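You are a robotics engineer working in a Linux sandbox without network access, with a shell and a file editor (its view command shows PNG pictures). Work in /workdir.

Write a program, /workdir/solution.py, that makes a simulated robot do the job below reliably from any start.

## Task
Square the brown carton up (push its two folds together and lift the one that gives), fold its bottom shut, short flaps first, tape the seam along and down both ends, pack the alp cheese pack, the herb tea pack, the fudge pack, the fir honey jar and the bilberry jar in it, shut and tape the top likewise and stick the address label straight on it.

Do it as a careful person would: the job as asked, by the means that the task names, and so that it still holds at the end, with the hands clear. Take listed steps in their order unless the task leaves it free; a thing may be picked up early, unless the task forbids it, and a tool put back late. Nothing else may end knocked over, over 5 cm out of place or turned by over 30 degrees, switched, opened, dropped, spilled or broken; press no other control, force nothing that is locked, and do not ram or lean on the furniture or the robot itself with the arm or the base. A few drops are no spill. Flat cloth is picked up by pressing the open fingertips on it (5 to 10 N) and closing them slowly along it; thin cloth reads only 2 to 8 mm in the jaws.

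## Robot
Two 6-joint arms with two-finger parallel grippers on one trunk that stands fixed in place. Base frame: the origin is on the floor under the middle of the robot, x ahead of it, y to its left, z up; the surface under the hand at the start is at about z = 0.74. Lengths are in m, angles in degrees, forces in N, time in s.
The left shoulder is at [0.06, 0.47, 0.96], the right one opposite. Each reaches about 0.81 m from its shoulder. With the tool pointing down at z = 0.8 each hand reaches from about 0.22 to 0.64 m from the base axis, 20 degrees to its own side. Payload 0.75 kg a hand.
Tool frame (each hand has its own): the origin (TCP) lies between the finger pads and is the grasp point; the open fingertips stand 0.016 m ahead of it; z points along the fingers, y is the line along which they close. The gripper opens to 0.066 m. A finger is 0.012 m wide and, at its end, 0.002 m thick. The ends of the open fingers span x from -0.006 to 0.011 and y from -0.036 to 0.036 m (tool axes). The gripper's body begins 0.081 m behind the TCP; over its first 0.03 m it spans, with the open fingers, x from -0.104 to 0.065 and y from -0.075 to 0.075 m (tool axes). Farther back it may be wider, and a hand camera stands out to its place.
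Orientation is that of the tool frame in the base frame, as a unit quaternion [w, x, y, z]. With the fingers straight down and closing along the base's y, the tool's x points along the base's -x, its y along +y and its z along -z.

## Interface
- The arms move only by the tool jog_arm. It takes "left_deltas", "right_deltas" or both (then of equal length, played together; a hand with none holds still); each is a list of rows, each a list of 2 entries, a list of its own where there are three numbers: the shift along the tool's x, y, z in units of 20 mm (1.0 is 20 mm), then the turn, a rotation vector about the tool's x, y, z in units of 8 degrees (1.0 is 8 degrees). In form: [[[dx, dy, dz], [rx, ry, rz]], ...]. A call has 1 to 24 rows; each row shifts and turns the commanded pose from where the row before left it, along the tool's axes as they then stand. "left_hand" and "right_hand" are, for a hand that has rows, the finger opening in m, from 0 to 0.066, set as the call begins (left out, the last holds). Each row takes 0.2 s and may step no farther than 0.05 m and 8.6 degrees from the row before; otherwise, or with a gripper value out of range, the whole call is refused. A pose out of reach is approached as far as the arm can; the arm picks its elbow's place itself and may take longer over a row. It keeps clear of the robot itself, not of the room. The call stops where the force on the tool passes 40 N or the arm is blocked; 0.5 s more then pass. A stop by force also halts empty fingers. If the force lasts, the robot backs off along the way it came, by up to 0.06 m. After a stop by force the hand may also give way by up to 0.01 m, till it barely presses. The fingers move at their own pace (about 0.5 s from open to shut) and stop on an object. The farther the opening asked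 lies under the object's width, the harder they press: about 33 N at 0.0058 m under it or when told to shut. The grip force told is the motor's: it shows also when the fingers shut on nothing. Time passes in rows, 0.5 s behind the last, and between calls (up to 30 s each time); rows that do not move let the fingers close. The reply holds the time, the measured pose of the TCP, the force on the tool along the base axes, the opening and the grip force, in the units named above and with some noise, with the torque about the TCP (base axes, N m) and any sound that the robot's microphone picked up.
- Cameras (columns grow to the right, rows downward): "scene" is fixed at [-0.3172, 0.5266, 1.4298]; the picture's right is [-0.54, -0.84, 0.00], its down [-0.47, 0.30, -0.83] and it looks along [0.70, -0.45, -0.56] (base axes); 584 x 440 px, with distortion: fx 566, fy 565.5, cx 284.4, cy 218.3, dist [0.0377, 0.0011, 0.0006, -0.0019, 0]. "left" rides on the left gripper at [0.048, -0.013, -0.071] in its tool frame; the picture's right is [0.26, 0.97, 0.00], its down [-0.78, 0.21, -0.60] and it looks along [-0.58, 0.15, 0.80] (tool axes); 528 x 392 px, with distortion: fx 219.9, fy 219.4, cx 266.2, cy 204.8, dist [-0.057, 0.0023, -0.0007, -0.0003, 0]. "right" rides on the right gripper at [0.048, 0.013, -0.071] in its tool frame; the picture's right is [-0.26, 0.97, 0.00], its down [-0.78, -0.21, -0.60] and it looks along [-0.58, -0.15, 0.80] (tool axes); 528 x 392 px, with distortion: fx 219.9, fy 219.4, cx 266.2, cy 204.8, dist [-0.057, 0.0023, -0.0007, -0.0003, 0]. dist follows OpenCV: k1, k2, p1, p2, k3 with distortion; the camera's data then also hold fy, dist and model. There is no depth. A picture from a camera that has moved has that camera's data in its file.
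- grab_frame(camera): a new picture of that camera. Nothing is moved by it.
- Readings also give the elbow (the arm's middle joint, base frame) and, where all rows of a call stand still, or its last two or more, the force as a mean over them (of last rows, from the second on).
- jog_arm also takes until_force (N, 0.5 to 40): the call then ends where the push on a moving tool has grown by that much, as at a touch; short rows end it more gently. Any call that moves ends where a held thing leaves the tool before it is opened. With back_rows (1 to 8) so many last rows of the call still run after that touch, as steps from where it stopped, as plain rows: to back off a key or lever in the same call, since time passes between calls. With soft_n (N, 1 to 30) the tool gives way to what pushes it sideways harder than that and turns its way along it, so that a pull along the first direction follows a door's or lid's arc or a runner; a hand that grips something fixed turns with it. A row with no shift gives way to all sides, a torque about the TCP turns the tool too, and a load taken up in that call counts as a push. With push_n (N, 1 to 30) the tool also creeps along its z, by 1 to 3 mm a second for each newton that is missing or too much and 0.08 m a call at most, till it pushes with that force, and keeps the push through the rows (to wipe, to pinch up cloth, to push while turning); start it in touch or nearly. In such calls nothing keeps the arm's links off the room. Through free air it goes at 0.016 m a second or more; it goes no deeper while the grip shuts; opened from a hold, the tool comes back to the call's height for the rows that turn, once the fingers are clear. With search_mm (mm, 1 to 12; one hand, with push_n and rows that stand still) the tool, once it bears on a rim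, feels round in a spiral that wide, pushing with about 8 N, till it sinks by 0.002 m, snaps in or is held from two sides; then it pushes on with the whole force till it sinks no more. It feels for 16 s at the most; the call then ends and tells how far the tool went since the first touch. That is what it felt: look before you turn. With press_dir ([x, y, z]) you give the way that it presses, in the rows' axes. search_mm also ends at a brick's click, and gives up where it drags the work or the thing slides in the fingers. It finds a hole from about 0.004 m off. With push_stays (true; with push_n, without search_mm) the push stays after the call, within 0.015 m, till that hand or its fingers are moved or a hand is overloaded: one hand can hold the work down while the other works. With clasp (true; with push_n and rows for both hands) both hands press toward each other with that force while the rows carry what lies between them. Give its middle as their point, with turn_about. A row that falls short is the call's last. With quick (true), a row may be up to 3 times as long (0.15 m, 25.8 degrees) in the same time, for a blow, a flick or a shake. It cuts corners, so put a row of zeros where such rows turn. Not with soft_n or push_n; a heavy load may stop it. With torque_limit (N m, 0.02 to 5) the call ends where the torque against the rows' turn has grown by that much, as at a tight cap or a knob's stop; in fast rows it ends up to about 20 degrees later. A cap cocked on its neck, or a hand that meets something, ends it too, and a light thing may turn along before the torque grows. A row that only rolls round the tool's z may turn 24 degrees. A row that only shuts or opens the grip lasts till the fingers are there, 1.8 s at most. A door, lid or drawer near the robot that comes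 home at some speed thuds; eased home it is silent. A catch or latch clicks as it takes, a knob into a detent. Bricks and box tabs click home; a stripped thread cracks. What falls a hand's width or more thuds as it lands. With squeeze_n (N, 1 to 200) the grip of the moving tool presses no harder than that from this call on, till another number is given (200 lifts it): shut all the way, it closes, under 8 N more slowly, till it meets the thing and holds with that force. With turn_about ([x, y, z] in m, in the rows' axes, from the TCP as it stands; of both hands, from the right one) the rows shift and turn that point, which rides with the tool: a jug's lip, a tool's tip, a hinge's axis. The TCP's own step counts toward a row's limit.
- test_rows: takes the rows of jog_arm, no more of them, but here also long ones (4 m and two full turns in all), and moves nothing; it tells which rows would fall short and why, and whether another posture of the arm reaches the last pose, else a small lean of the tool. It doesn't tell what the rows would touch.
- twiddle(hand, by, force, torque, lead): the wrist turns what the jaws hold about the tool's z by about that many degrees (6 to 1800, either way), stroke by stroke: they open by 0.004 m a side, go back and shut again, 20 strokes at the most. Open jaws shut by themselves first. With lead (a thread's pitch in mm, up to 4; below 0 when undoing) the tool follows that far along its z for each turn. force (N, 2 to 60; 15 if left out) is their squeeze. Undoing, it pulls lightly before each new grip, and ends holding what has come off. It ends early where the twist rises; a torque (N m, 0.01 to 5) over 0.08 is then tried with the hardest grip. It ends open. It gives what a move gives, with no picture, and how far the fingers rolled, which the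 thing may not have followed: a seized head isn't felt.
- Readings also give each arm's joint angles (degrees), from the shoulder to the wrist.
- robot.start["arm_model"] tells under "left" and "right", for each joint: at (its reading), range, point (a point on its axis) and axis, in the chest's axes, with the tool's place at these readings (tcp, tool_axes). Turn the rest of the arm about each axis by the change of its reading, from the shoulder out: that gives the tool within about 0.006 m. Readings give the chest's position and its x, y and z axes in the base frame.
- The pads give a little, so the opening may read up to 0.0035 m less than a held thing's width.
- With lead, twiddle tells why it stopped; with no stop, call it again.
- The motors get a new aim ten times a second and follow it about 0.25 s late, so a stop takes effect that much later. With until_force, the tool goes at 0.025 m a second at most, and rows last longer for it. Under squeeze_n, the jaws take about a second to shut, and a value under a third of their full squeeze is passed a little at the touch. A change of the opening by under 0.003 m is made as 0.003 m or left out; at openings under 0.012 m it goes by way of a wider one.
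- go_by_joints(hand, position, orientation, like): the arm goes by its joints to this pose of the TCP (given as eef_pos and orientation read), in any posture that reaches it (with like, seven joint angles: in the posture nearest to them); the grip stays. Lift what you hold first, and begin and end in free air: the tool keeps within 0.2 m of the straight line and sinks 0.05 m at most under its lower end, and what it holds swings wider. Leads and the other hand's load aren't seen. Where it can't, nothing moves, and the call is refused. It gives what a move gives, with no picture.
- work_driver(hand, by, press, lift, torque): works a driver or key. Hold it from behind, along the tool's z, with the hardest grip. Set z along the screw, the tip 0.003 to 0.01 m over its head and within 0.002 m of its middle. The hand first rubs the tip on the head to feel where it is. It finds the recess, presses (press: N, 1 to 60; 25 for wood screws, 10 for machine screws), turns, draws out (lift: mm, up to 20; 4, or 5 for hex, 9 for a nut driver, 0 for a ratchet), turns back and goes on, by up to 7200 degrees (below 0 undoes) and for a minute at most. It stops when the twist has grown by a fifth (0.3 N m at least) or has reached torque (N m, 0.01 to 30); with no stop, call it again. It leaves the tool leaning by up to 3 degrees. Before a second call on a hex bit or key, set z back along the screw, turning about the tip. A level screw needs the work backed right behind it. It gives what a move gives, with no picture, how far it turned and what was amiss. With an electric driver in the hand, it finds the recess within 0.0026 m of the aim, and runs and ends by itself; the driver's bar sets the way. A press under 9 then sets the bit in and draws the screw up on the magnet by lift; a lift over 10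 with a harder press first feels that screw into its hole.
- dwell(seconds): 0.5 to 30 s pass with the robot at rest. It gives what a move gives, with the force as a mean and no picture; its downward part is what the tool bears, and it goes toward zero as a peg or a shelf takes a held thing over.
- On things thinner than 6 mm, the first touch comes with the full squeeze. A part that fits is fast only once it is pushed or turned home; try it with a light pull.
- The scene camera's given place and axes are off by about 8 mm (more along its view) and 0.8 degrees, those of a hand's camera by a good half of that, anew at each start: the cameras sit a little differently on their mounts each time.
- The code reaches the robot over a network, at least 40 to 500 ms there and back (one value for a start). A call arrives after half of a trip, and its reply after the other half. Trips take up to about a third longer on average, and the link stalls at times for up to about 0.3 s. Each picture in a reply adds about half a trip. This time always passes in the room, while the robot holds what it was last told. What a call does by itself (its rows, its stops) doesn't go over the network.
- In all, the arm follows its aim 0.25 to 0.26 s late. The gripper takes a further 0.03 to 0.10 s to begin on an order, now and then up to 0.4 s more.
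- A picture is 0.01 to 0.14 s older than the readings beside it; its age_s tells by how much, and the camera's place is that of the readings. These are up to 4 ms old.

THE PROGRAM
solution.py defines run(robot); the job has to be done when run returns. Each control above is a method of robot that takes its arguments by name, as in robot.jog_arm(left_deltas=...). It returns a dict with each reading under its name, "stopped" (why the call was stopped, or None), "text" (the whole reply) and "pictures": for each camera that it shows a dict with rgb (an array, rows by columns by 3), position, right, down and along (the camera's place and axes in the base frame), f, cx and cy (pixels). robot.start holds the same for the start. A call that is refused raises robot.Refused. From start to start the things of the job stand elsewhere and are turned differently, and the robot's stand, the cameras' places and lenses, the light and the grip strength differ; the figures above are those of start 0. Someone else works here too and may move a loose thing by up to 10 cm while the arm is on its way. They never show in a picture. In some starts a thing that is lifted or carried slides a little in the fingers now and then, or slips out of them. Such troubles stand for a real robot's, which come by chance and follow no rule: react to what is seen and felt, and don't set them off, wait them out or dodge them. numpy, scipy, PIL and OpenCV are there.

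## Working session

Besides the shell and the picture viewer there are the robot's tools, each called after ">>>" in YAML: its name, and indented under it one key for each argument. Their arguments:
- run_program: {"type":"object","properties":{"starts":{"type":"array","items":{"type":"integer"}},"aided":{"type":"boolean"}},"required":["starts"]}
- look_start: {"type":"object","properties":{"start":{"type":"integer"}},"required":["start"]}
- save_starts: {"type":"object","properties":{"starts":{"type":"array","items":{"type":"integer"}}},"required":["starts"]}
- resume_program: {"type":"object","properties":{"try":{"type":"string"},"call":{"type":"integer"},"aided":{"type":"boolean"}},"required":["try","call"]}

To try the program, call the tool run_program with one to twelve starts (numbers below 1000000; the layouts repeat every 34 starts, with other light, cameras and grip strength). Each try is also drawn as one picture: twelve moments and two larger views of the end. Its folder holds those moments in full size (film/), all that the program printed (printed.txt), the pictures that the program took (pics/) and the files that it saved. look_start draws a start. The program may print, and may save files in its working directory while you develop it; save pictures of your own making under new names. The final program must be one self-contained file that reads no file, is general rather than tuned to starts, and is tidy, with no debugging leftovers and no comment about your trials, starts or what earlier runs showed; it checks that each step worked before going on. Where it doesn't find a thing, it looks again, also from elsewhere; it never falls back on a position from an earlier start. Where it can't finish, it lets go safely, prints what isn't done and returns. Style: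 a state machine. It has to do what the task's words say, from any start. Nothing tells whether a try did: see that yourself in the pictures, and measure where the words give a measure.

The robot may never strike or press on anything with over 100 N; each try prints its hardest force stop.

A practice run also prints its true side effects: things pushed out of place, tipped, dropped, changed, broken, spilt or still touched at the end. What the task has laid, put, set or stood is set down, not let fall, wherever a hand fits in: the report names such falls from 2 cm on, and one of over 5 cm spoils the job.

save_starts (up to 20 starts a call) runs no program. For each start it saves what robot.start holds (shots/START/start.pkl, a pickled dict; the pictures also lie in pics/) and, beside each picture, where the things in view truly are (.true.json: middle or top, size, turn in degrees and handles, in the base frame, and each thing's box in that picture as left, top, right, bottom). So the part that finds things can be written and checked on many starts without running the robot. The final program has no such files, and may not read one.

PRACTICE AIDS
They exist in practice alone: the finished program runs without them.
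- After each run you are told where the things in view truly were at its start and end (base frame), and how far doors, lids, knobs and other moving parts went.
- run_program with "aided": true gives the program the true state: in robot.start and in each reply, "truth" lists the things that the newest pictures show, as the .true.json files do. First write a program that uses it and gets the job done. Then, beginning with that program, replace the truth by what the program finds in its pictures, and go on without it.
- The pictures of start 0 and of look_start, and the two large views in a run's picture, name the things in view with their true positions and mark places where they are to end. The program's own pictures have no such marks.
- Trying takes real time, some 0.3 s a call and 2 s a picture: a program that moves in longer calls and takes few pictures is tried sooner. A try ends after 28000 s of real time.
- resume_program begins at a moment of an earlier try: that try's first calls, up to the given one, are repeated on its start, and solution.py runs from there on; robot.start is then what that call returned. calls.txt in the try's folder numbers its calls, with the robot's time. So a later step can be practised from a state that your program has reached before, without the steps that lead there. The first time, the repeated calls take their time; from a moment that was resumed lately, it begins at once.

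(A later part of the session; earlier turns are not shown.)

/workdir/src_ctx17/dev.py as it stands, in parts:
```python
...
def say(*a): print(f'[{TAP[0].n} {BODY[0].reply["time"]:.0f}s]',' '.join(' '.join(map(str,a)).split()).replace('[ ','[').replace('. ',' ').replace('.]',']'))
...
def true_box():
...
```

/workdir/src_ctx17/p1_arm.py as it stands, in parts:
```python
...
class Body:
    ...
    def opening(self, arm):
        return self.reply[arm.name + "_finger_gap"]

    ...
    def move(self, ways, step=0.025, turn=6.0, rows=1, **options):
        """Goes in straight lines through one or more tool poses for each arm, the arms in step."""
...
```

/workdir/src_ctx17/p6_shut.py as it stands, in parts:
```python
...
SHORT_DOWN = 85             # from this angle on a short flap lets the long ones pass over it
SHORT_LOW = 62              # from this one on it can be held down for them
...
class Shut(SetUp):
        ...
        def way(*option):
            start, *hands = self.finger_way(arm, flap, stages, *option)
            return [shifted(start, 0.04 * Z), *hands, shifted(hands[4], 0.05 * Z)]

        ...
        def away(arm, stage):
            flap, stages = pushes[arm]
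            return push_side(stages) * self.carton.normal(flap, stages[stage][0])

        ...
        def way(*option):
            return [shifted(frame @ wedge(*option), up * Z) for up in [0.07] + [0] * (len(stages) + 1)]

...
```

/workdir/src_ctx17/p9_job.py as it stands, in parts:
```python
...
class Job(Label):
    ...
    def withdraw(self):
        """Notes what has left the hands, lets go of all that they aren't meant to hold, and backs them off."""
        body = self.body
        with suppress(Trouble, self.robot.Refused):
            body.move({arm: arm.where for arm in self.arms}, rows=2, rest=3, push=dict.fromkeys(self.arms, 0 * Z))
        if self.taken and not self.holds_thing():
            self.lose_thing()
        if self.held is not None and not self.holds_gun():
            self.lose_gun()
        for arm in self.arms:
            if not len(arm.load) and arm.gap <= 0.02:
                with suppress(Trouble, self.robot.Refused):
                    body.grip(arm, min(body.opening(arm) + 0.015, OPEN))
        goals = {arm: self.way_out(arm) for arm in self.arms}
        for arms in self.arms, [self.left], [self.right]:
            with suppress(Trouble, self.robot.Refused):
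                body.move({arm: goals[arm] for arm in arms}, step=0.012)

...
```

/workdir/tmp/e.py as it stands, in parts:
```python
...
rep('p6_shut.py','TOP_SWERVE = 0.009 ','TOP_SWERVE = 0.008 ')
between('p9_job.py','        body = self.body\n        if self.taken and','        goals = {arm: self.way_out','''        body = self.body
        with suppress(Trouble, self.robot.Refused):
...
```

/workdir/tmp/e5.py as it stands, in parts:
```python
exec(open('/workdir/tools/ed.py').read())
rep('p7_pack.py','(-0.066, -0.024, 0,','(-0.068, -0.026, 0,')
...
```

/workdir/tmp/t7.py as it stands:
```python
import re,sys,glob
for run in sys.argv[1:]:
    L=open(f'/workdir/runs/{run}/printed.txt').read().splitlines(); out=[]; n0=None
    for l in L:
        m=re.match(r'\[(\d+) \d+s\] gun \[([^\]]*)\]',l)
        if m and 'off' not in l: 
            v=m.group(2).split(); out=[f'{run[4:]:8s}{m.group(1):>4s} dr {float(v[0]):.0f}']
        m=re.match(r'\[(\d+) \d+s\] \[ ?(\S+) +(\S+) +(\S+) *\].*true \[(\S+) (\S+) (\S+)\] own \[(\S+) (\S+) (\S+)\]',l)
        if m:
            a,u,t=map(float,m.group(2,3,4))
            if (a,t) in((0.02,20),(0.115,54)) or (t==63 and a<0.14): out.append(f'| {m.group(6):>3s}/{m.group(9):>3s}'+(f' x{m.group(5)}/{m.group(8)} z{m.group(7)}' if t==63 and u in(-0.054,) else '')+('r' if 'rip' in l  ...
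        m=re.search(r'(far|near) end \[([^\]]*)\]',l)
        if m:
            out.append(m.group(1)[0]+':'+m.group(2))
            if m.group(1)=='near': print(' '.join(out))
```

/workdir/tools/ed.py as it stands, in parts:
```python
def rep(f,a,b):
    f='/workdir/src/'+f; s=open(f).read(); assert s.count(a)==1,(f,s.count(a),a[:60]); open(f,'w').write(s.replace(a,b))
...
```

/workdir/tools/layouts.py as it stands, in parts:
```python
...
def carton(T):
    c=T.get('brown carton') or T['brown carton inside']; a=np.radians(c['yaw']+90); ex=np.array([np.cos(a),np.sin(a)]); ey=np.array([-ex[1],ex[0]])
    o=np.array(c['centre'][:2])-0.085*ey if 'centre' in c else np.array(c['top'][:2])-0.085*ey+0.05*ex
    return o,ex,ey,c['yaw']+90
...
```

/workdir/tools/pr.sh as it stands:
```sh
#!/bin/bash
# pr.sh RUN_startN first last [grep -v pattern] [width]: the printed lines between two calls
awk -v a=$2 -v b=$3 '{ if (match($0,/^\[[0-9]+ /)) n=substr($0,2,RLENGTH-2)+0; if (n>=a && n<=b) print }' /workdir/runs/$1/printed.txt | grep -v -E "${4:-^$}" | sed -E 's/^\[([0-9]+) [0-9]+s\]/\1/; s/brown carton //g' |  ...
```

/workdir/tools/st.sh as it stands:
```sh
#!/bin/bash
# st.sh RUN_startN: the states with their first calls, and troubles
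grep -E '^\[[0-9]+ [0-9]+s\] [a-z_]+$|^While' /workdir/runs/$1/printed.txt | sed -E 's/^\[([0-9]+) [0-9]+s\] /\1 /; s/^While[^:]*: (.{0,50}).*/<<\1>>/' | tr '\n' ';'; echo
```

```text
truly, at the end (base frame, m): brown carton middle [0.392, 0.07, 0.797], turned -25.0 degrees; address label middle [0.341, -0.047, 0.855], turned 66.0 degrees; label feeder middle [0.368, -0.404, 0.777], turned -87.0 degrees; red tape gun middle [0.39, -0.242, 0.769], turned 6.0 degrees; brown carton back wall middle [0.321, -0.088, 0.797], turned to 90.8 degrees (shut 90.0, open 0.0); brown carton back top flap middle [0.339, -0.049, 0.853], turned to 90.2 degrees (shut 90.0, open 0.0); brown carton front top flap middle [0.374, 0.031, 0.853], turned to 90.2 degrees (shut 90.0, open 0.0); brown carton right top flap middle [0.427, -0.042, 0.849], turned to 89.9 degrees (shut 90.0, open 0.0); brown carton left top flap middle [0.285, 0.025, 0.849], turned to 89.9 degrees (shut 90.0, open 0.0); brown carton left wall middle [0.246, 0.042, 0.797], turned to 89.2 degrees (shut 90.0, open 0.0); brown carton right wall middle [0.467, -0.06, 0.797], turned to 89.2 degrees (shut 90.0, open 0.0)
truly, parts that move: brown carton back wall turns from 90 (shut) to 0 (open) degrees: 178 at the start, 45 to 178 on the way, 90.8 at the end; brown carton back bottom flap turns from 90 (shut) to 0 (open) degrees: 0 at the start, -2.5 to 90.3 on the way, 90 at the end; brown carton back top flap turns from 90 (shut) to 0 (open) degrees: 0 at the start, -84.6 to 90.3 on the way, 90.2 at the end; brown carton front bottom flap turns from 90 (shut) to 0 (open) degrees: 0 at the start, 0 to 90.3 on the way, 90 at the end; brown carton left wall turns from 90 (shut) to 0 (open) degrees: 2 at the start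, 2 to 135 on the way, 89.2 at the end; brown carton left bottom flap turns from 90 (shut) to 0 (open) degrees: 0 at the start, 0 to 147.9 on the way, 89.7 at the end; brown carton front top flap turns from 90 (shut) to 0 (open) degrees: 0 at the start, -82 to 90.3 on the way, 90.2 at the end; brown carton left top flap turns from 90 (shut) to 0 (open) degrees: 0 at the start, -83.4 to 127 on the way, 89.9 at the end

start 8: the program ran to its end; ended at 1346 s after 810 calls; force stops 0; side effects: none; picture: runs/078_start8/film.png
truly, at the start (base frame, m): brown carton middle [0.307, -0.055, 0.742], turned -59.0 degrees; alp cheese pack middle [0.343, 0.34, 0.761], turned 3.0 degrees; brown carton inside top [0.265, -0.081, 0.828], turned -59.0 degrees; herb tea pack middle [0.582, 0.154, 0.762], turned -50.0 degrees; fudge pack middle [0.334, 0.189, 0.756], turned 69.0 degrees; fir honey jar middle [0.227, 0.194, 0.764], turned -135.0 degrees; bilberry jar middle [0.426, 0.223, 0.764], turned -172.0 degrees; address label middle [0.289, -0.568, 0.815], turned -72.0 degrees; brown carton back wall middle [0.395, -0.201, 0.752], turned to 178.0 degrees (shut 90.0, open 0.0); brown carton back top flap middle [0.479, -0.15, 0.752], turned to 0.0 degrees (shut 90.0, open 0.0); brown carton back bottom flap middle [0.31, -0.252, 0.752], turned to 0.0 degrees (shut 90.0, open 0.0); red tape gun middle [0.469, -0.379, 0.769], turned 10.0 degrees; brown carton left top flap middle [0.371, 0.024, 0.749], turned to 0.0 degrees (shut 90.0, open 0.0); brown carton front top flap middle [0.392, -0.004, 0.742], turned to 0.0 degrees (shut 90.0, open 0.0); brown carton left wall middle [0.289, -0.025, 0.749], turned to 2.0 degrees (shut 90.0, open 0.0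); brown carton front bottom flap middle [0.222, -0.106, 0.742], turned to 0.0 degrees (shut 90.0, open 0.0)
truly, at the end (base frame, m): brown carton middle [0.4, 0.048, 0.797], turned -24.0 degrees; address label middle [0.356, -0.068, 0.855], turned -113.0 degrees; label feeder middle [0.314, -0.56, 0.777], turned -72.0 degrees; red tape gun middle [0.487, -0.378, 0.769], turned -6.0 degrees; brown carton back wall middle [0.332, -0.112, 0.797], turned to 91.4 degrees (shut 90.0, open 0.0); brown carton back top flap middle [0.35, -0.072, 0.853], turned to 90.2 degrees (shut 90.0, open 0.0); brown carton right top flap middle [0.438, -0.065, 0.849], turned to 89.9 degrees (shut 90.0, open 0.0); brown carton right wall middle [0.477, -0.082, 0.797], turned to 88.6 degrees (shut 90.0, open 0.0); brown carton front top flap middle [0.383, 0.009, 0.853], turned to 90.2 degrees (shut 90.0, open 0.0); brown carton back bottom flap middle [0.35, -0.072, 0.742], turned to 90.0 degrees (shut 90.0, open 0.0); brown carton left top flap middle [0.295, 0.002, 0.849], turned to 89.9 degrees (shut 90.0, open 0.0)
truly, parts that move: brown carton back wall turns from 90 (shut) to 0 (open) degrees: 178 at the start, 45 to 178 on the way, 91.4 at the end; brown carton back top flap turns from 90 (shut) to 0 (open) degrees: 0 at the start, -84.8 to 90.3 on the way, 90.2 at the end; brown carton back bottom flap turns from 90 (shut) to 0 (open) degrees: 0 at the start, -2.6 to 90.4 on the way, 90 at the end; brown carton left top flap turns from 90 (shut) to 0 (open) degrees: 0 at the start, -83.8 to 127.1 on the way, 89.9 at the end; brown carton front top flap turns from 90 (shut) to 0 (open) degrees: 0 at the start, -82.4 to 90.3 on the way, 90.2 at the end; brown carton left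 wall turns from 90 (shut) to 0 (open) degrees: 2 at the start, 2 to 135 on the way, 88.6 at the end; brown carton front bottom flap turns from 90 (shut) to 0 (open) degrees: 0 at the start, -1.5 to 90.4 on the way, 90 at the end; brown carton left bottom flap turns from 90 (shut) to 0 (open) degrees: 0 at the start, 0 to 149 on the way, 89.7 at the end

start 9: the program ran to its end; ended at 1378 s after 769 calls; force stops 0; side effects: none; picture: runs/078_start9/film.png
truly, at the start (base frame, m): brown carton middle [0.418, -0.015, 0.742], turned -90.0 degrees; alp cheese pack middle [0.494, 0.385, 0.761], turned 29.0 degrees; brown carton inside top [0.368, -0.015, 0.828], turned -90.0 degrees; herb tea pack middle [0.403, 0.2, 0.762], turned -87.0 degrees; fudge pack middle [0.558, 0.196, 0.756], turned 147.0 degrees; fir honey jar middle [0.381, 0.362, 0.764], turned 6.0 degrees; bilberry jar middle [0.274, 0.344, 0.764], turned 80.0 degrees; address label middle [0.393, -0.55, 0.815], turned -90.0 degrees; brown carton back bottom flap middle [0.319, -0.185, 0.752], turned to 0.0 degrees (shut 90.0, open 0.0); brown carton front bottom flap middle [0.319, -0.015, 0.742], turned to 0.0 degrees (shut 90.0, open 0.0); brown carton back wall middle [0.418, -0.185, 0.752], turned to 178.0 degrees (shut 90.0, open 0.0); brown carton left bottom flap middle [0.323, 0.02, 0.749], turned to 0.0 degrees (shut 90.0, open 0.0); brown carton left wall middle [0.418, 0.02, 0.749], turned to 2.0 degrees (shut 90.0, open 0.0); brown carton back top flap middle [0.517, -0.185, 0.752], turned to 0.0 degrees (shut 90.0, open 0.0); brown carton front top flap middle [0.517, -0.015, 0.742], turned to 0.0 degrees (shut 90.0, open 0.0); brown carton left top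 flap middle [0.513, 0.02, 0.749], turned to 0.0 degrees (shut 90.0, open 0.0)
truly, at the end (base frame, m): brown carton middle [0.39, 0.049, 0.797], turned -25.0 degrees; address label middle [0.344, -0.066, 0.855], turned 65.0 degrees; red tape gun middle [0.451, -0.391, 0.769], turned -6.0 degrees; label feeder middle [0.419, -0.55, 0.777], turned -90.0 degrees; brown carton back top flap middle [0.339, -0.071, 0.853], turned to 90.2 degrees (shut 90.0, open 0.0); brown carton back wall middle [0.321, -0.11, 0.797], turned to 91.2 degrees (shut 90.0, open 0.0); brown carton right top flap middle [0.427, -0.064, 0.849], turned to 90.0 degrees (shut 90.0, open 0.0); brown carton right wall middle [0.467, -0.081, 0.797], turned to 88.8 degrees (shut 90.0, open 0.0); brown carton front top flap middle [0.373, 0.01, 0.853], turned to 90.2 degrees (shut 90.0, open 0.0); brown carton left top flap middle [0.285, 0.003, 0.849], turned to 90.0 degrees (shut 90.0, open 0.0)
truly, parts that move: brown carton back bottom flap turns from 90 (shut) to 0 (open) degrees: 0 at the start, -2.6 to 90.5 on the way, 90 at the end; brown carton front bottom flap turns from 90 (shut) to 0 (open) degrees: 0 at the start, 0 to 90.5 on the way, 90 at the end; brown carton back wall turns from 90 (shut) to 0 (open) degrees: 178 at the start, 45 to 178 on the way, 91.2 at the end; brown carton left bottom flap turns from 90 (shut) to 0 (open) degrees: 0 at the start, 0 to 148.4 on the way, 89.7 at the end; brown carton left wall turns from 90 (shut) to 0 (open) degrees: 2 at the start, 2 to 135 on the way, 88.8 at the end; brown carton back top flap turns from 90 (shut) to 0 (open) degrees: 0 at the start, -85.1 to 90.3 on the way, 90.2 at the end; brown carton front top flap turns from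 90 (shut) to 0 (open) degrees: 0 at the start, -87.2 to 90.3 on the way, 90.2 at the end; brown carton left top flap turns from 90 (shut) to 0 (open) degrees: 0 at the start, -85.4 to 127 on the way, 90 at the end
```

```bash
cd /workdir; for s in 25 26 28 29 30 31 32 33 2 5 8 9; do echo "== $s"; bash tools/st.sh 078_start$s | tr ';' '\n' | grep -B1 '<<' | grep -v '^--' | tr '\n' ';'; echo; done; python3 tmp/t7.py $(ls runs | grep -E '^078')
```

```text
== 25
138 fold_long_flaps;<<the arm stopped: stopped in row 16 (right hand): t>>;
== 26

== 28

== 29
361 put;<<the arm stopped: stopped in row 7 (left hand): the>>;
== 30

== 31
205 fetch_gun;<<the arm stopped: stopped in row 8 (right hand): th>>;539 pick;<<the arm stopped: stopped in row 6 (left hand): the>>;
== 32
154 fold_long_flaps;<<the arm stopped: stopped in row 16 (right hand): t>>;171 bring_back;<<the carton does not show where it should be.>>;179 bring_back;<<the carton does not show where it should be.>>;187 fold_long_flaps;<<the carton does not show where it should be.>>;195 fold_long_flaps;<<the carton does not show where it should be.>>;204 fold_long_flaps;<<the carton does not show where it should be.>>;
== 33
143 fold_long_flaps;<<the arm stopped: stopped in row 15 (right hand): t>>;162 bring_back;<<the carton does not show where it should be.>>;170 bring_back;<<the carton does not show where it should be.>>;178 fold_long_flaps;<<the carton does not show where it should be.>>;186 fold_long_flaps;<<the carton does not show where it should be.>>;195 fold_long_flaps;<<the carton does not show where it should be.>>;
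== 2
118 stand_up;<<a pose was out of reach.>>;140 fold_short_flaps;<<the left arm has no way to get there.>>;148 bring_back;<<the left arm has no way to get there.>>;156 bring_back;<<the left arm has no way to get there.>>;164 fold_short_flaps;<<the left arm has no way to get there.>>;172 fold_short_flaps;<<the left arm has no way to get there.>>;180 fold_short_flaps;<<the left arm has no way to get there.>>;
== 5

== 8

== 9

start25  233 dr 49 |   6/  2 |  -2/ -9 |  -6/-12r | -10/-15 | -12/-17r | -12/-18 x141/119 z-41r f:34 36 38 40 n:72 71 73 77
start25  624 dr 49 |  -0/  0 |  -6/ -8 |  -9/-13r | -10/-14r | -15/-18 | -15/-17 x140/123 z-51r f:50 50 48 48 n:75 72 72 68
start26  183 dr 51 |   1/ -3 |  -1/ -6 |  -2/-13r |  -3/-14r |  -4/-15r |  -4/-15 x139/122 z-57 f:32 31 31 35 n:72 73 76 74
start26  587 dr 51 |  -2/ -2 |  -4/ -8 |  -3/-14r |  -4/-15r |  -5/-17 |  -0/-15 x139/122 z-67r f:52 54 53 58 n:82 74 77 72
start28  228 dr 51 |   4/  1 |   1/ -6 |   0/-11r |  -2/-15r |  -2/-15 |  -3/-15 x139/123 z-50r f:26 27 26 28 n:72 71 70 71
start28  643 dr 50 |   3/ -0 |  -1/ -5 |  -4/-14r |  -3/-15 |  -4/-16r |  -4/-16 x139/124 z-55r f:49 52 55 54 n:71 70 70 69
start29  189 dr 49 |   3/  0 |  -2/ -7 |  -9/-13r | -11/-14 | -13/-16r | -14/-17 x138/123 z-56 f:52 51 53 50 n:70 68 69 67
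start29  605 dr 49 |   0/ -2 |  -5/ -6 |   2/-14r |   3/-14 |   1/-16r |  -1/-19 x140/119 z-64r f:60 56 56 55 n:74 73 73 75
start30  214 dr 48 |   3/  1 |  -3/ -5 |   3/-12r |   4/-14 |   3/-16r |   1/-18 x141/119 z-61 f:31 31 32 35 n:80 78 79 78
start30  619 dr 48 |   5/ -1 |  -4/ -7 |  -1/-15r |  -2/-17 |   0/-16r |   1/-17 x139/119 z-59r f:46 46 49 52 n:82 80 80 80
start31  263 dr 48 |   3/  0 |   3/ -6 |  10/-12r |   8/-15r |   7/-16r |   6/-16 x140/120 z-53 f:31 32 32 36 n:71 73 72 77
start31  697 dr 46 |   4/  2 |   2/ -7 |  12/-14r |  22/-15 |  31/-14 |  31/-13 x144/115 z-61 f:50 50 50 49 n:72 72 67 64
start5   196 dr 48 |   4/ -1 |  -1/ -7 |  -1/-12r |  -6/-14r |  -7/-16 |  -8/-17 x139/119 z-48r f:30 33 34 42 n:73 74 73 74
start5   593 dr 48 |   5/ -1 |  -0/ -7 |   1/-13r |   1/-13r |   0/-16r |  -0/-16 x140/122 z-51 f:55 58 54 60 n:68 65 68 65
start8   243 dr 47 |   5/ -0 |   0/ -8 |   5/-12r |  11/-15r |   9/-17r |  11/-17 x140/120 z-55 f:36 38 36 40 n:77 77 76 75
start8   635 dr 48 |   4/ -1 |  -0/ -7 |   7/-13r |  10/-14 |  10/-16r |  10/-18 x141/119 z-58r f:52 54 51 53 n:79 77 75 75
start9   201 dr 50 |   4/  0 |   1/ -6 |   1/-13r |   1/-14r |  -2/-16r |  -3/-18 x139/123 z-54 f:37 38 39 41 n:71 73 70 71
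start9   591 dr 50 |   4/ -0 |   1/ -6 |  -4/-14r |  -4/-17 |  -5/-17r |  -5/-18 x138/124 z-59r f:52 51 51 50 n:76 73 74 71
```

```bash
cd /workdir; sed -n '1,/    def hold_gun/p' src/p6_shut.py; bash tools/pr.sh 078_start33 118 165 'xxx' 200;  python3 tools/calls.py 078_start33 146 160 left,right | cut -c1-210
```

```text
# ---------------------------------------------------------------- shutting and taping

FLAP_OPTIONS = list(itertools.product((0, -0.025, 0.025), (-0.1, 0.1, 0.35, 0.65), (-0.25, 0, 0.25, 0.5, 0.8), range(0, 360, 45)))
SHORT_DOWN = 85             # from this angle on a short flap lets the long ones pass over it
SHORT_LOW = 62              # from this one on it can be held down for them
LONG_OVER = 35              # from this angle on a long flap keeps the short ones down
LONG_DOWN = 45              # from this angle on the open hand comes down on both long flaps
SPRUNG = 52                 # where the long flaps spring back to
TOP_SWERVE = 0.008          # how far the roller is thrown aside as the push turns from the end to the top
SHUT = vec(89, SPRUNG, 89, SPRUNG), np.full(4, 90.0)        # the flaps before and after they are taped
TAPE_COURSE = {"far end": (np.linspace(vec(-END, 0, TOP - 0.016), vec(-END, 0, TOP - 0.036), 4), -X),
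               "seam": (np.linspace(vec(-0.108, 0, TOP), vec(0.108, 0, TOP), 19), Z),
               "near end": (np.linspace(vec(END, 0, TOP - 0.016), vec(END, 0, TOP - 0.036), 4), X)}


def fingertip_on(point, normal, axes):
    """The pose in which the shut fingertips just touch a board whose middle plane passes through a point."""
    return at_tip(point + (BOARD / 2 + np.abs(normal @ axes[:, :2]) @ (0.006, 0.002)) * normal, axes)


def long_stages(first, last):
    return [(angle, np.interp(angle, (-40, 0), (0.075, 0.055))) for angle in np.linspace(first - 4, last, 10)]


def push_side(stages):
    """1 where a flap is pushed from outside, -1 where it is pushed from inside."""
    return 1 if stages[-1][0] >= stages[0][0] else -1


def flap_dislike(along, out, aside, roll):
    return 4 * abs(along) + 0.5 * np.hypot(out, aside) + 0.3 * (roll % 90 > 0)


def wedge(across, aside, roll):
    """The open hand in the carton's frame, one fingertip on the far short flap, the other finger's back on the near one."""
    axes = axes_from(-Z - 0.58 * X + aside * Y, X - 0.58 * Z)
    return at_tip(vec(-0.051, across, HINGES[0] - 0.005) + OPEN / 2 * axes[:, 1], axes @ spin(Z, roll))


def gun_turns():
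    """The poses in which the tape gun is turned before it is tilted. Tipped past upright, it would swing in the jaws."""
    return [pose((0.42, -0.33, 1.06), gun_grip((0, 0, yaw))[:3, :3]) for yaw in (-60, -118)]


def stripe_contrast(view, frame, points, normal):
    """How much the hue differs from that on either side, at points on a face of the carton. NaN where they don't show."""
    across = vec(-0.042, -0.011, 0.011, 0.042) + vec(-0.008, 0, 0.008)[:, None]
    spots = carry(frame, points[:, None, None] + across[..., None] * Y)
    pixels, tones = view.pixels(within(view.frame(), spots)), view.tones()
    hues = np.stack([view.sample(tones[..., k], pixels) for k in (0, 1)], -1)
    facing = unit(view.frame()[:3, 3] - spots[:, 1, 1]) @ frame[:3, :3] @ normal > 0.3
    contrast = np.linalg.norm(hues[:, :, 1:3] - hues[:, :, ::3].mean(2, keepdims=True), axis=-1).min(2).max(1)
    return np.where(facing & (view.sample(view.open, pixels) > 0.9).all((1, 2)), contrast, np.nan)


class Shut(SetUp):
    """The steps that fold the flaps at the carton's upper end and tape them down."""

    swerve = 0.0            # how far beside the seam the roller is aimed, so that it runs on it

    def ways_to_push(self, arm, flap, stages):
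        """The ranked ways for a hand to push a flap through stages: its angles, each with the radius that is pushed."""
        def way(*option):
            start, *hands = self.finger_way(arm, flap, stages, *option)
            return [shifted(start, 0.04 * Z), *hands, shifted(hands[4], 0.05 * Z)]

        others = [block for k, block in enumerate(self.carton.panel_blocks[:8]) if k % 4 != flap]
        return self.ranked(arm, way, FLAP_OPTIONS, self.blocks(carton=False) + others, flap_dislike, gap=0)

    def push_flaps(self, pushes, force, hold, chosen=None):
        """Pushes two facing flaps at once, so that the pushes cancel, and holds them while their creases set.

        pushes holds the flap and its stages for each hand.
        """
        body = self.body

        def away(arm, stage):
            flap, stages = pushes[arm]
            return push_side(stages) * self.carton.normal(flap, stages[stage][0])

        chosen = chosen or self.choose_pair(*(self.ways_to_push(arm, *pushes[arm]) for arm in self.arms), (0, 0),
                                            lambda left, right: 25 * abs(left[0] - right[0]))
        ways = {arm: self.finger_way(arm, *pushes[arm], *option) for arm, option in chosen.items()}
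        self.approach({arm: way.pop(0) for arm, way in ways.items()}, dict.fromkeys(ways, 0), dict.fromkeys(ways, 0.04 * Z),
                      self.confirm_carton)
        body.move({arm: way[:-2] for arm, way in ways.items()}, step=0.01, rest=0)
        body.move({arm: way[-2:] for arm, way in ways.items()}, step=0.01, rest=hold,
                  push={arm: -force * away(arm, -1) for arm in ways})
        say('held', true_box(), [((a.where - a.target)[:3, 3] * 1000).round() for a in self.arms])
        body.move({arm: way[-2:3:-1] for arm, way in ways.items()}, step=0.015, rest=0, push=dict.fromkeys(ways, 0 * Z))
        body.move({arm: shifted(arm.target, 0.05 * Z + 0.01 * away(arm, 4)) for arm in ways})

    def finger_way(self, arm, flap, stages, along, out, aside, roll):
        """The shut hand clear of a flap's edge, then behind the flap at each stage. It leans outward and toward its shoulder."""
        carton, side = self.carton, push_side(stages)
        outward, crease = carton.outward(flap), carton.outward(flap + 1)
        crease = crease * np.sign(crease @ (arm.shoulder - carton.frame[:3, 3]))

        def axes(angle):
            lean = out * np.interp(angle, (90, 140), (1, 0.6)) * outward + aside * np.interp(angle, (20, 95), (1, flap % 2)) * crease
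            return axes_from(-Z - lean, carton.outward(roll / 90))

        hands = [fingertip_on(carton.on_flap(flap, angle, radius, along), side * carton.normal(flap, angle), axes(angle))
                 for angle, radius in stages]
        first = stages[0][0]
        return [shifted(hands[0], 0.015 * side * carton.normal(flap, first) + 0.022 * max(-side * sin(first), 0) * outward), *hands]

    def push_short_flaps(self, deepest):
        stages = [(angle, np.interp(angle, (-20, 10, 90, 115), (0.075, 0.06, 0.06, 0.042)))
                  for angle in np.linspace(min(self.carton.upper[::2]) - 6, deepest, 10)]
        self.push_flaps({self.left: (0, stages), self.right: (2, stages)}, 2, 22)
        self.carton.upper[::2], self.carton.shear = 0.56 * deepest, 90
        self.measure_flaps(0, 2)

    def fold_short_flaps(self):
        """Folds them in far past level, since they spring back by two fifths. The goods limit that at the top."""
        self.measure_flaps(0, 2)
        for deepest in (137, 141) if self.upright else (155, 158, 158):
            if min(self.carton.upper[::2]) < (SHORT_LOW if self.upright else SHORT_DOWN):
                self.push_short_flaps(deepest)
        if min(self.carton.upper[::2]) < SHORT_LOW:
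            raise Trouble("the short flaps don't stay down")

    def tuck(self):
        """Holds both short flaps down with the open left hand while the right one brings a long flap over them."""
        body, left, right = self.body, self.left, self.right
        frame, stages = self.carton.frame, long_stages(self.carton.upper[1], 84)

        def way(*option):
            return [shifted(frame @ wedge(*option), up * Z) for up in [0.07] + [0] * (len(stages) + 1)]

        blocks = self.blocks(carton=False) + [replace(self.carton, upper=self.carton.upper - 15).panel_blocks[k] for k in (0, 3, 7)]
        blocks += [replace(self.carton, upper=np.full(4, angle)).panel_blocks[5] for angle in (30, 50, 70)]
        wedges = self.ranked(left, way, itertools.product((-0.033, -0.024), (-0.1, 0.05, 0.2, 0.35), ROLLS), blocks, gap=OPEN)
        chosen = self.choose_pair(wedges, self.ways_to_push(right, 1, stages), (OPEN, 0))
        self.approach({left: way(*chosen[left])[1]}, {left: OPEN}, {left: 0.07 * Z}, self.confirm_carton, 0.008)
        body.stay(left, rows=2, push={left: -3 * Z})
        self.carton.upper[::2] = 95
        self.push_flaps({right: (1, stages)}, 2, 10, {right: chosen[right]})
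        body.move({left: shifted(left.target, 0.08 * Z)}, step=0.012, push={left: 0 * Z})
        self.carton.upper[:3] = 87, 48, 87
        self.measure_flaps(1, 3)
        if self.carton.upper[1] < LONG_OVER:
            raise Trouble("the long flap does not stay over the short ones", then="fold_short_flaps")

    def push_long_flaps(self):
        """Folds both at once. Where one is ahead, the empty carton would give way, so that hand only backs its wall."""
        least, flaps = min(self.carton.upper[1::2]), {self.left: 3, self.right: 1}
        folded = [flap for flap in (1, 3) if self.upright or self.carton.upper[flap] < least + 12]
        self.push_flaps({arm: (flap, long_stages(least, 91) if flap in folded else [(0, -0.012)] * 10)
                         for arm, flap in flaps.items()}, 7 if len(folded) == 2 else 2, 12)
        self.carton.upper[folded] = SPRUNG

    def fold_long_flaps(self):
        self.measure_flaps(1, 3)
        if max(self.carton.upper[1::2]) < LONG_OVER:
            if self.upright:
                self.tuck()
            elif self.attempt:
                self.push_short_flaps(158)
        for _ in range(3):
            if min(self.carton.upper[1::2]) < LONG_DOWN:
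                self.push_long_flaps()
                self.measure_flaps(1, 3)
            if max(self.carton.upper[1::2]) < LONG_OVER:
                break
        if min(self.carton.upper[1::2]) < LONG_DOWN:
            raise Trouble("the long flaps don't stay down")
        self.carton.upper[::2] = 89

    def hold_gun(self, held):
122 box [0.344 -0.048 0.882] az 155 sh 88 [1 2 0 1] sup 0.91 | true [0.347 -0.048 0.881] az 154 up -1.00 bW92 lW88 rW88
122 fold_short_flaps
126 box [0.345 -0.048 0.882] az 155 sh 88 [1 2 1 1] sup 0.87 | true [0.347 -0.048 0.881] az 154 up -1.00 bW92 lW88 rW88
126 flaps [-1 2.351 -1 1.257]
126 box [0.343 -0.048 0.882] az 155 sh 88 [-1 2 -1 1] sup 0.88 | true [0.347 -0.048 0.881] az 154 up -1.00 bW92 lW88 rW88
126 dict_values([(0, 0.1, 0, 135), (0, 0.35, 0.5, 225)]) 1.26
131 confirm carton [0.001 -0 ] 0.8 381
137 held [0.346 -0.047 0.881] az 154 up -1.00 bW92 lB146 lW88 rB140 rW88 [array([3., 1., 2]), array([-6., 0., 4])]
143 box [0.345 -0.048 0.882] az 156 sh 87 [87 1 84 1] sup 0.90 | true [0.345 -0.048 0.881] az 154 up -1.00 bW92 lB86 lW88 rB82 rW88
143 flaps [86 1.36 86 1.068]
143 box [0.344 -0.048 0.882] az 156 sh 87 [86 2 86 1] sup 0.91 | true [0.345 -0.048 0.881] az 154 up -1.00 bW92 lB86 lW88 rB82 rW88
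143 fold_long_flaps
147 box [0.344 -0.048 0.882] az 155 sh 87 [86 1 84 1] sup 0.88 | true [0.345 -0.048 0.881] az 154 up -1.00 bW92 lB86 lW88 rB82 rW88
147 flaps [86.395 2 83.869 -1 ]
147 box [0.344 -0.048 0.882] az 155 sh 87 [86 1 84 1] sup 0.87 | true [0.345 -0.048 0.881] az 154 up -1.00 bW92 lB86 lW88 rB82 rW88
147 dict_values([(0, 0.35, 0.5, 270), (0, 0.35, -0.25, 90)]) 0.77
152 confirm carton [0.001 0 ] 0.78 250
While trying to fold the long flaps: the arm stopped: stopped in row 15 (right hand): the force on the tool passed its limit at 40 N (the readings are from after the stop); the commanded pose is now t
156 TROUBLE [('fold_long_flaps', 2001), ('push_long_flaps', 1988), ('push_flaps', 1924)]
162 bring_back
148 256 l [0.387 0.049 1.049] F[-2  3  0] g0 r [ 0.323 -0.148  1.081] F[4 3 2] g0 ([0.305, -0.125, 0.881], -25.0, 90) bW92 lB86 lW88 rB82 rW88  
149 258 l [0.387 0.049 1.049] F[-2  2  0] g0 r [ 0.299 -0.153  1.049] F[4 4 1] g0 ([0.305, -0.125, 0.881], -25.0, 90) bW92 lB86 lW88 rB82 rW88  
153 260 l [0.382 0.059 1.049] F[ 3 -4  1] g0 r [ 0.299 -0.153  1.049] F[4 3 1] g0 ([0.305, -0.125, 0.881], -25.0, 90) bW92 lB86 lW88 rB82 rW88  
154 261 l [0.386 0.055 1.053] F[-4  4 -2] g0 r [ 0.299 -0.153  1.049] F[3 2 1] g0 ([0.305, -0.125, 0.881], -25.0, 90) bW92 lB86 lW88 rB82 rW88  
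155 262 l [0.387 0.054 1.013] F[ 1 -1  2] g0 r [ 0.298 -0.152  1.01 ] F[1 1 2] g0 ([0.305, -0.125, 0.881], -25.0, 90) bW92 lB86 lW88 rB82 rW88  
156 266 l [0.398 0.023 1.009] F[1 2 3] g0 r [ 0.333 -0.102  1.003] F[ 1 -2  7] g0 ([0.316, -0.113, 0.881], -32.0, 90) bB19 bW91 fB31 fT-2 lB86 lW89 rB84 rW89 stopped in row 15 (right hand): the force on the too
157 268 l [0.397 0.023 1.009] F[2 1 2] g0 r [ 0.333 -0.102  1.003] F[ 0 -2  4] g0 ([0.316, -0.113, 0.881], -32.0, 90) bB19 bW91 fB31 fT-2 lB86 lW89 rB84 rW89  
158 269 l [0.402 0.026 1.01 ] F[2 4 0] g14 r [ 0.333 -0.103  1.002] F[-1 -2  4] g0 ([0.315, -0.114, 0.881], -33.0, 89) bB20 bW91 fB32 lB86 lW89 rB84 rW89  
159 271 l [0.405 0.029 1.009] F[3 5 0] g14 r [ 0.333 -0.105  1.002] F[-3 -5  1] g14 ([0.318, -0.11, 0.882], -33.0, 90) bB21 bW91 fB33 lB86 lW89 rB85 rW89  
160 273 l [0.383 0.037 1.077] F[ 0  0 -3] g15 r [ 0.333 -0.117  1.077] F[-1  0 -3] g15 ([0.299, -0.007, 0.862], -47.0, 60) bB6 bW92 fB15 lB86 lW88 rB82 rW88  
```

```bash
cd /workdir; cat > tmp/j1.py <<'E'
import re,sys
for run in sys.argv[1:]:
    L=open(f'/workdir/runs/{run}/printed.txt').read().splitlines(); out=[]; st=''
    for l in L:
        m=re.match(r'\[(\d+) \d+s\] ([a-z_]+)$',l)
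        if m:
            st=m.group(2)
            if st in('place_for_taping','fetch_gun','give_up'): break
        if st not in('fold_short_flaps','fold_long_flaps','bring_back'): continue
        g=lambda k:(re.search(k+r'(-?\d+)',l) or [0,'0'])[1]
        if 'dict_values' in l and st=='fold_short_flaps': out.append(re.sub(r'[ \[\]]','',l.split('dict_values')[1].rsplit(')',1)[0])[1:].replace('0.','.'))
        if 'held' in l: out.append(f"H{g('lB')}/{g('rB')}" if st=='fold_short_flaps' else f"L{g('bB')}/{g('fB')}")
        if re.search(r'\] box',l): last=l
        if '] flaps' in l and out and out[-1][0]=='H':
            v=re.findall(r'-?[\d.]+',l.split('flaps')[1]); l=last; out.append(f"rest {g('lB')}/{g('rB')} seen {float(v[0]):.0f}/{float(v[2]):.0f}")
        if l.startswith('While'): out.append('<<'+l.split(': ',1)[1][:18]+'>>')
    if out: print(run[1:3]+'_'+run[9:],' '.join(out))
E
python3 tmp/j1.py $(ls runs | grep -E '^07[378]')
```

```text
73_0 (0,.1,0,135),(0,.35,.5,315) H148/139 rest 88/82 seen 86/82 (0,.35,0,135),(0,.1,0,315) H140/148 rest 97/98 seen 92/6 (0,.35,0,135),(0,.1,.25,315) H140/148 rest 97/98 seen 92/6 <<the short flaps do>> (0,.35,0,135),(0,.1,.25,315) H140/148 rest 95/95 seen 94/94 L90/90
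73_1 (0,.35,0,135),(0,.1,.25,315) H139/140 rest 83/82 seen 82/84 (0,.35,0,135),(0,.1,0,315) H139/147 rest 92/94 seen 90/92 L90/90
73_14 (0,.35,0,135),(0,.1,.25,315) H139/139 rest 82/81 seen 80/80 (0,.35,0,135),(0,.1,0,315) H139/148 rest 92/94 seen 88/92 L90/90
73_19 (0,.35,.25,135),(0,.1,.5,315) H2/-6 rest 12/3 seen 12/2 (0,.1,0,135),(0,.35,.25,315) H145/140 rest 91/92 seen 90/90 L90/90
73_20 (0,.35,0,135),(0,.1,.25,315) H139/140 rest 83/83 seen 80/82 (0,.35,0,135),(0,.1,0,315) H139/146 rest 94/95 seen 90/92 L90/90
73_27 (0,.35,0,135),(0,.1,.25,315) H139/139 rest 82/82 seen 78/80 (0,.35,0,135),(0,.1,0,315) H139/148 rest 84/89 seen -4/86 (0,.35,0,135),(0,.1,.25,315) H139/148 rest 84/92 seen 80/88 L90/90
73_5 (0,.1,0,135),(0,.35,.5,315) H148/140 rest 88/83 seen 84/80 (0,.35,0,135),(0,.1,0,315) H139/147 rest 97/98 seen 90/94 L90/90
73_6 (0,.1,0,135),(0,.35,.5,315) H148/139 rest 88/82 seen 84/80 (0,.35,0,135),(0,.1,0,315) H140/147 rest 97/98 seen -4/94 (0,.35,0,135),(0,.1,.25,315) H140/148 rest 96/96 seen -4/92 <<the short flaps do>> L90/90
73_7 (0,.35,0,135),(0,.1,.25,315) H140/147 rest 82/86 seen 78/84 (0,.35,0,135),(0,.1,0,315) H139/147 rest 92/94 seen -4/92 (0,.35,0,135),(0,.1,.25,315) H139/148 rest 84/90 seen -4/88 <<the short flaps do>> (0,.35,0,135),(0,.1,0,315) H139/147 rest 93/95 seen 86/92 L90/90
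73_8 (0,.35,0,135),(0,.1,.5,225) H140/145 rest 82/85 seen 80/84 (0,.35,0,135),(0,.1,.25,225) H139/148 rest 94/96 seen 90/94 L90/90
73_9 (0,.1,0,135),(0,.35,.5,315) H148/139 rest 88/83 seen 86/84 (0,.35,0,135),(0,.1,0,315) H139/148 rest 98/98 seen 92/92 L90/90
77_10 (0,.35,0,135),(0,.1,.25,225) H140/148 rest 83/87 seen 86/89 L90/90
77_11 (0,.35,0,135),(0,.1,.5,225) H140/144 rest 83/85 seen 83/86 (0,.35,0,135),(0,.1,.25,225) H140/148 rest 94/95 seen 95/98 L90/90
77_12 (0,.65,0,0),(0,-.1,.25,225) H137/143 rest 81/84 seen 83/83 (0,.35,0,135),(0,.1,.25,225) H139/149 rest 94/96 seen 92/98 L90/90
77_15 (0,.1,0,135),(0,.35,.5,225) H147/140 rest 86/83 seen 89/86 L90/90
77_17 (0,.35,0,135),(0,.1,.5,225) H140/147 rest 83/89 seen 86/92 L90/90
77_21 (0,.1,0,135),(0,.35,.5,225) H146/138 rest 87/82 seen 89/83 (0,.35,0,135),(0,.1,.25,225) H139/148 rest 97/98 seen 98/98 L90/90
77_22 (0,.35,0,135),(0,.1,.5,225) H139/140 rest 82/82 seen 86/83 (0,.65,0,135),(0,-.1,.25,225) H130/152 rest 90/94 seen 92/95 L90/90
77_23 (0,.1,0,135),(0,.35,.5,225) H143/140 rest 85/83 seen 86/86 L90/90
77_24 (0,.35,0,135),(0,.1,.5,225) H139/148 rest 82/92 seen 83/95 (0,.35,0,135),(0,.1,.25,225) <<the carton has bee>> L90/90
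77_4 (0,.35,0,135),(0,.1,.25,225) H140/140 rest 83/82 seen 86/83 (0,.35,0,135),(0,.1,0,225) H139/148 rest 93/95 seen 92/98 L90/90
78_2 <<the left arm has n>> <<the left arm has n>> <<the left arm has n>> <<the left arm has n>> <<the left arm has n>> <<the left arm has n>>
78_25 (0,.1,0,135),(0,.35,.5,225) H148/138 rest 89/82 seen 92/86 <<the arm stopped: s>> L0/14 L90/90
78_26 (0,.1,0,135),(0,.35,.5,225) H148/140 rest 87/83 seen 89/83 (0,.35,0,135),(0,.1,0,225) H139/149 rest 96/97 seen 95/98 L90/90
78_28 (0,.1,0,135),(0,.35,.5,225) H148/136 rest 88/80 seen 89/80 (0,.35,0,135),(0,.1,.25,225) H139/148 rest 97/98 seen 95/98 L90/90
78_29 (0,.1,0,135),(0,.35,.5,225) H148/140 rest 88/83 seen 92/92 L90/90
78_30 (0,.1,0,135),(0,.35,.5,225) H146/140 rest 86/83 seen 89/86 L90/90
78_31 (0,.35,0,135),(0,.1,.25,315) H139/147 rest 82/89 seen 83/89 (0,.35,0,135),(0,.1,0,315) H139/147 rest 94/96 seen 92/95 L90/90
78_32 (0,.1,0,135),(0,.35,.5,225) H148/140 rest 87/82 seen 86/86 <<the arm stopped: s>> <<the carton does no>> <<the carton does no>> <<the carton does no>> <<the carton does no>> <<the carton does no>>
78_33 (0,.1,0,135),(0,.35,.5,225) H146/140 rest 86/82 seen 86/86 <<the arm stopped: s>> <<the carton does no>> <<the carton does no>> <<the carton does no>> <<the carton does no>> <<the carton does no>>
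78_5 (0,.1,0,135),(0,.35,.5,225) H148/140 rest 91/90 seen 92/95 L90/90
78_8 (0,.1,0,135),(0,.35,.5,225) H149/140 rest 88/82 seen 89/83 (0,.35,0,135),(0,.1,0,225) H139/148 rest 98/98 seen 101/98 L90/90
78_9 (0,.1,0,135),(0,.35,.5,225) H148/140 rest 88/83 seen 89/83 (0,.35,0,135),(0,.1,0,225) H140/148 rest 98/98 seen 98/98 L90/90
```

```bash
cd /workdir; cat > tmp/e1.py <<'E'
exec(open('/workdir/tools/ed.py').read())
rep('p6_shut.py','''        for deepest in (137, 141) if self.upright else (155, 158, 158):
            if min(self.carton.upper[::2]) < (SHORT_LOW if self.upright else SHORT_DOWN):
''','''        for deepest, enough in ((137, SHORT_LOW), (141, SHORT_LOW)) if self.upright else ((155, 90), (158, 100), (158, SHORT_DOWN)):
            if min(self.carton.upper[::2]) < enough:
''')
rep('p6_shut.py','''        body.move({arm: way[:-2] for arm, way in ways.items()}, step=0.01, rest=0)
        body.move({arm: way[-2:] for arm, way in ways.items()}, step=0.01, rest=hold,
                  push={arm: -force * away(arm, -1) for arm in ways})
        say('held', true_box(), [((a.where - a.target)[:3, 3] * 1000).round() for a in self.arms])
        body.move({arm: way[-2:3:-1] for arm, way in ways.items()}, step=0.015, rest=0, push=dict.fromkeys(ways, 0 * Z))
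''','''        try:
            body.move({arm: way[:-2] for arm, way in ways.items()}, step=0.01, rest=0)
            body.move({arm: way[-2:] for arm, way in ways.items()}, step=0.01, rest=hold,
                      push={arm: -force * away(arm, -1) for arm in ways})
        except Trouble:
            reached = min(np.linalg.norm((way - arm.where)[:, :3, 3], axis=1).argmin() for arm, way in ways.items())
            body.move({arm: way[reached::-1] for arm, way in ways.items()}, step=0.008, push=dict.fromkeys(ways, 0 * Z))
            raise
        say('held', true_box(), [((a.where - a.target)[:3, 3] * 1000).round() for a in self.arms])
        body.move({arm: way[-2:3:-1] for arm, way in ways.items()}, step=0.015, rest=0, push=dict.fromkeys(ways, 0 * Z))
''')
rep('p9_job.py','if not len(arm.load) and arm.gap <= 0.02:','if not len(arm.load) and arm.gap <= 0.02 and body.opening(arm) > 0.0005:')
E
python3 tmp/e1.py; bash tools/pr.sh 078_start2 108 150 'xxx' 250;  python3 tools/calls.py 078_start2 118 134 left | cut -c1-200; grep -h REACH runs/07[0-9]*/printed.txt | cut -c1-150; grep -c REACH runs/07[0-9]*/printed.txt | grep -v ':0'
```

```text
108 press 9 [4.7 -0.8 12.2]
114 true_up
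118 box [0.433 0.01 0.828] az 106 sh 91 [-0 -0 0 0] sup 0.92 | true [0.429 0.009 0.829] az 106 up 0.00 bW89 lW91 rW91
118 box [0.434 0.01 0.828] az 106 sh 91 [-0 -0 1 0] sup 0.92 | true [0.429 0.009 0.829] az 106 up 0.00 bW89 lW91 rW91
118 stand_up
124 confirm carton [0 -0.001] 0.67 260
      REACH 132 left hand out of reach, approached as far as the arm can: row 1 (row 1: the arm can't take that pose from this posture; short by 0.0 m and 3.0 degrees)
While trying to stand it on end: a pose was out of reach.
132 TROUBLE [('stand_up', 1824), ('carry_carton', 1818), ('grip', 441)]
136 find_fallen
140 box [0.474 -0.114 0.828] az 71 sh 89 [2 -0 2 -1] sup 0.40 | true [0.387 -0.066 0.881] az 156 up -1.00 bW102 lW78 rW78
140 box [0.36 -0.132 0.828] az 0 sh 88 [-0 -1 1 -2] sup 0.39 | true [0.387 -0.066 0.881] az 156 up -1.00 bW102 lW78 rW78
140 box [0.396 -0.064 0.882] az 156 sh 79 [0 1 1 1] sup 0.89 | true [0.387 -0.066 0.881] az 156 up -1.00 bW102 lW78 rW78
140 box [0.396 -0.064 0.882] az 156 sh 79 [1 1 0 1] sup 0.88 | true [0.387 -0.066 0.881] az 156 up -1.00 bW102 lW78 rW78
140 fold_short_flaps
144 box [0.394 -0.062 0.882] az 156 sh 79 [1 0 1 1] sup 0.87 | true [0.387 -0.066 0.881] az 156 up -1.00 bW102 lW78 rW78
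144 flaps [-1 0.077 -1 1.292]
144 box [0.394 -0.062 0.882] az 156 sh 79 [-1 1 -1 2] sup 0.87 | true [0.387 -0.066 0.881] az 156 up -1.00 bW102 lW78 rW78
While trying to fold the short flaps: the left arm has no way to get there.
144 TROUBLE [('fold_short_flaps', 1958), ('push_short_flaps', 1949), ('push_flaps', 1919)]
148 bring_back
119 201 l [0.367 0.192 1.052] F[-3  1 -1] g66 ([0.43, 0.007, 0.742], -75.0, 0) bW89 lW91  
120 207 l [0.32  0.062 0.988] F[ 0 -1  4] g40 ([0.43, 0.007, 0.742], -75.0, 0) bW89 lW91 rW91  
121 210 l [0.279 0.012 0.915] F[ 0 -2  2] g40 ([0.43, 0.007, 0.742], -75.0, 0) bW89 lW91 rW91  
125 212 l [0.276 0.013 0.917] F[ 1 -3 -4] g40 ([0.43, 0.007, 0.742], -75.0, 0) bW89 lW91 rW91  
126 214 l [ 0.309 -0.023  0.92 ] F[-2  4  2] g40 ([0.441, 0.012, 0.742], -80.0, 0) bW104 lW76 rW76  
127 216 l [ 0.31  -0.024  0.918] F[-2  4  1] g2 ([0.44, 0.011, 0.743], -80.0, 1) bW104 lW76 rW76  
128 219 l [ 0.351 -0.021  1.044] F[ 0  0 -4] g2 ([0.386, -0.019, 0.822], -75.0, 29) bW102 lW78 rW78  
129 224 l [0.395 0.033 1.047] F[ 0 -1  1] g2 ([0.323, -0.127, 0.899], -25.0, 88) bB-2 bW102 lW78 rW78  
130 225 l [0.395 0.033 1.046] F[1 0 0] g2 ([0.324, -0.127, 0.898], -25.0, 88) bB-2 bW102 lW78 rW78  
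131 228 l [0.395 0.032 1.031] F[ 0 -1 21] g3 ([0.323, -0.131, 0.887], -25.0, 90) bB-2 bW101 lW79 rW79  
132 230 l [0.396 0.032 1.033] F[ 1 -1  6] g30 ([0.323, -0.131, 0.887], -25.0, 90) bW101 lW79 rW79  
133 231 l [0.396 0.032 1.034] F[ 1 -1  4] g30 ([0.323, -0.131, 0.887], -25.0, 90) bW101 lW79 rW79  
134 233 l [0.361 0.046 1.061] F[ 2 -3 -1] g30 ([0.339, -0.136, 0.881], -24.0, 90) bW102 lW78 rW78  
      REACH 119 left hand out of reach, approached as far as the arm can: row 7 (row 7: the arm would meet the robot's body; short by 0.013 m and 2.0 
      REACH 133 left hand out of reach, approached as far as the arm can: row 13 (row 13: the arm would meet the robot's body; short by 0.003 m and 1.
      REACH 132 left hand out of reach, approached as far as the arm can: row 1 (row 1: the arm can't take that pose from this posture; short by 0.0 m
runs/077_start12/printed.txt:2
runs/078_start2/printed.txt:1
```

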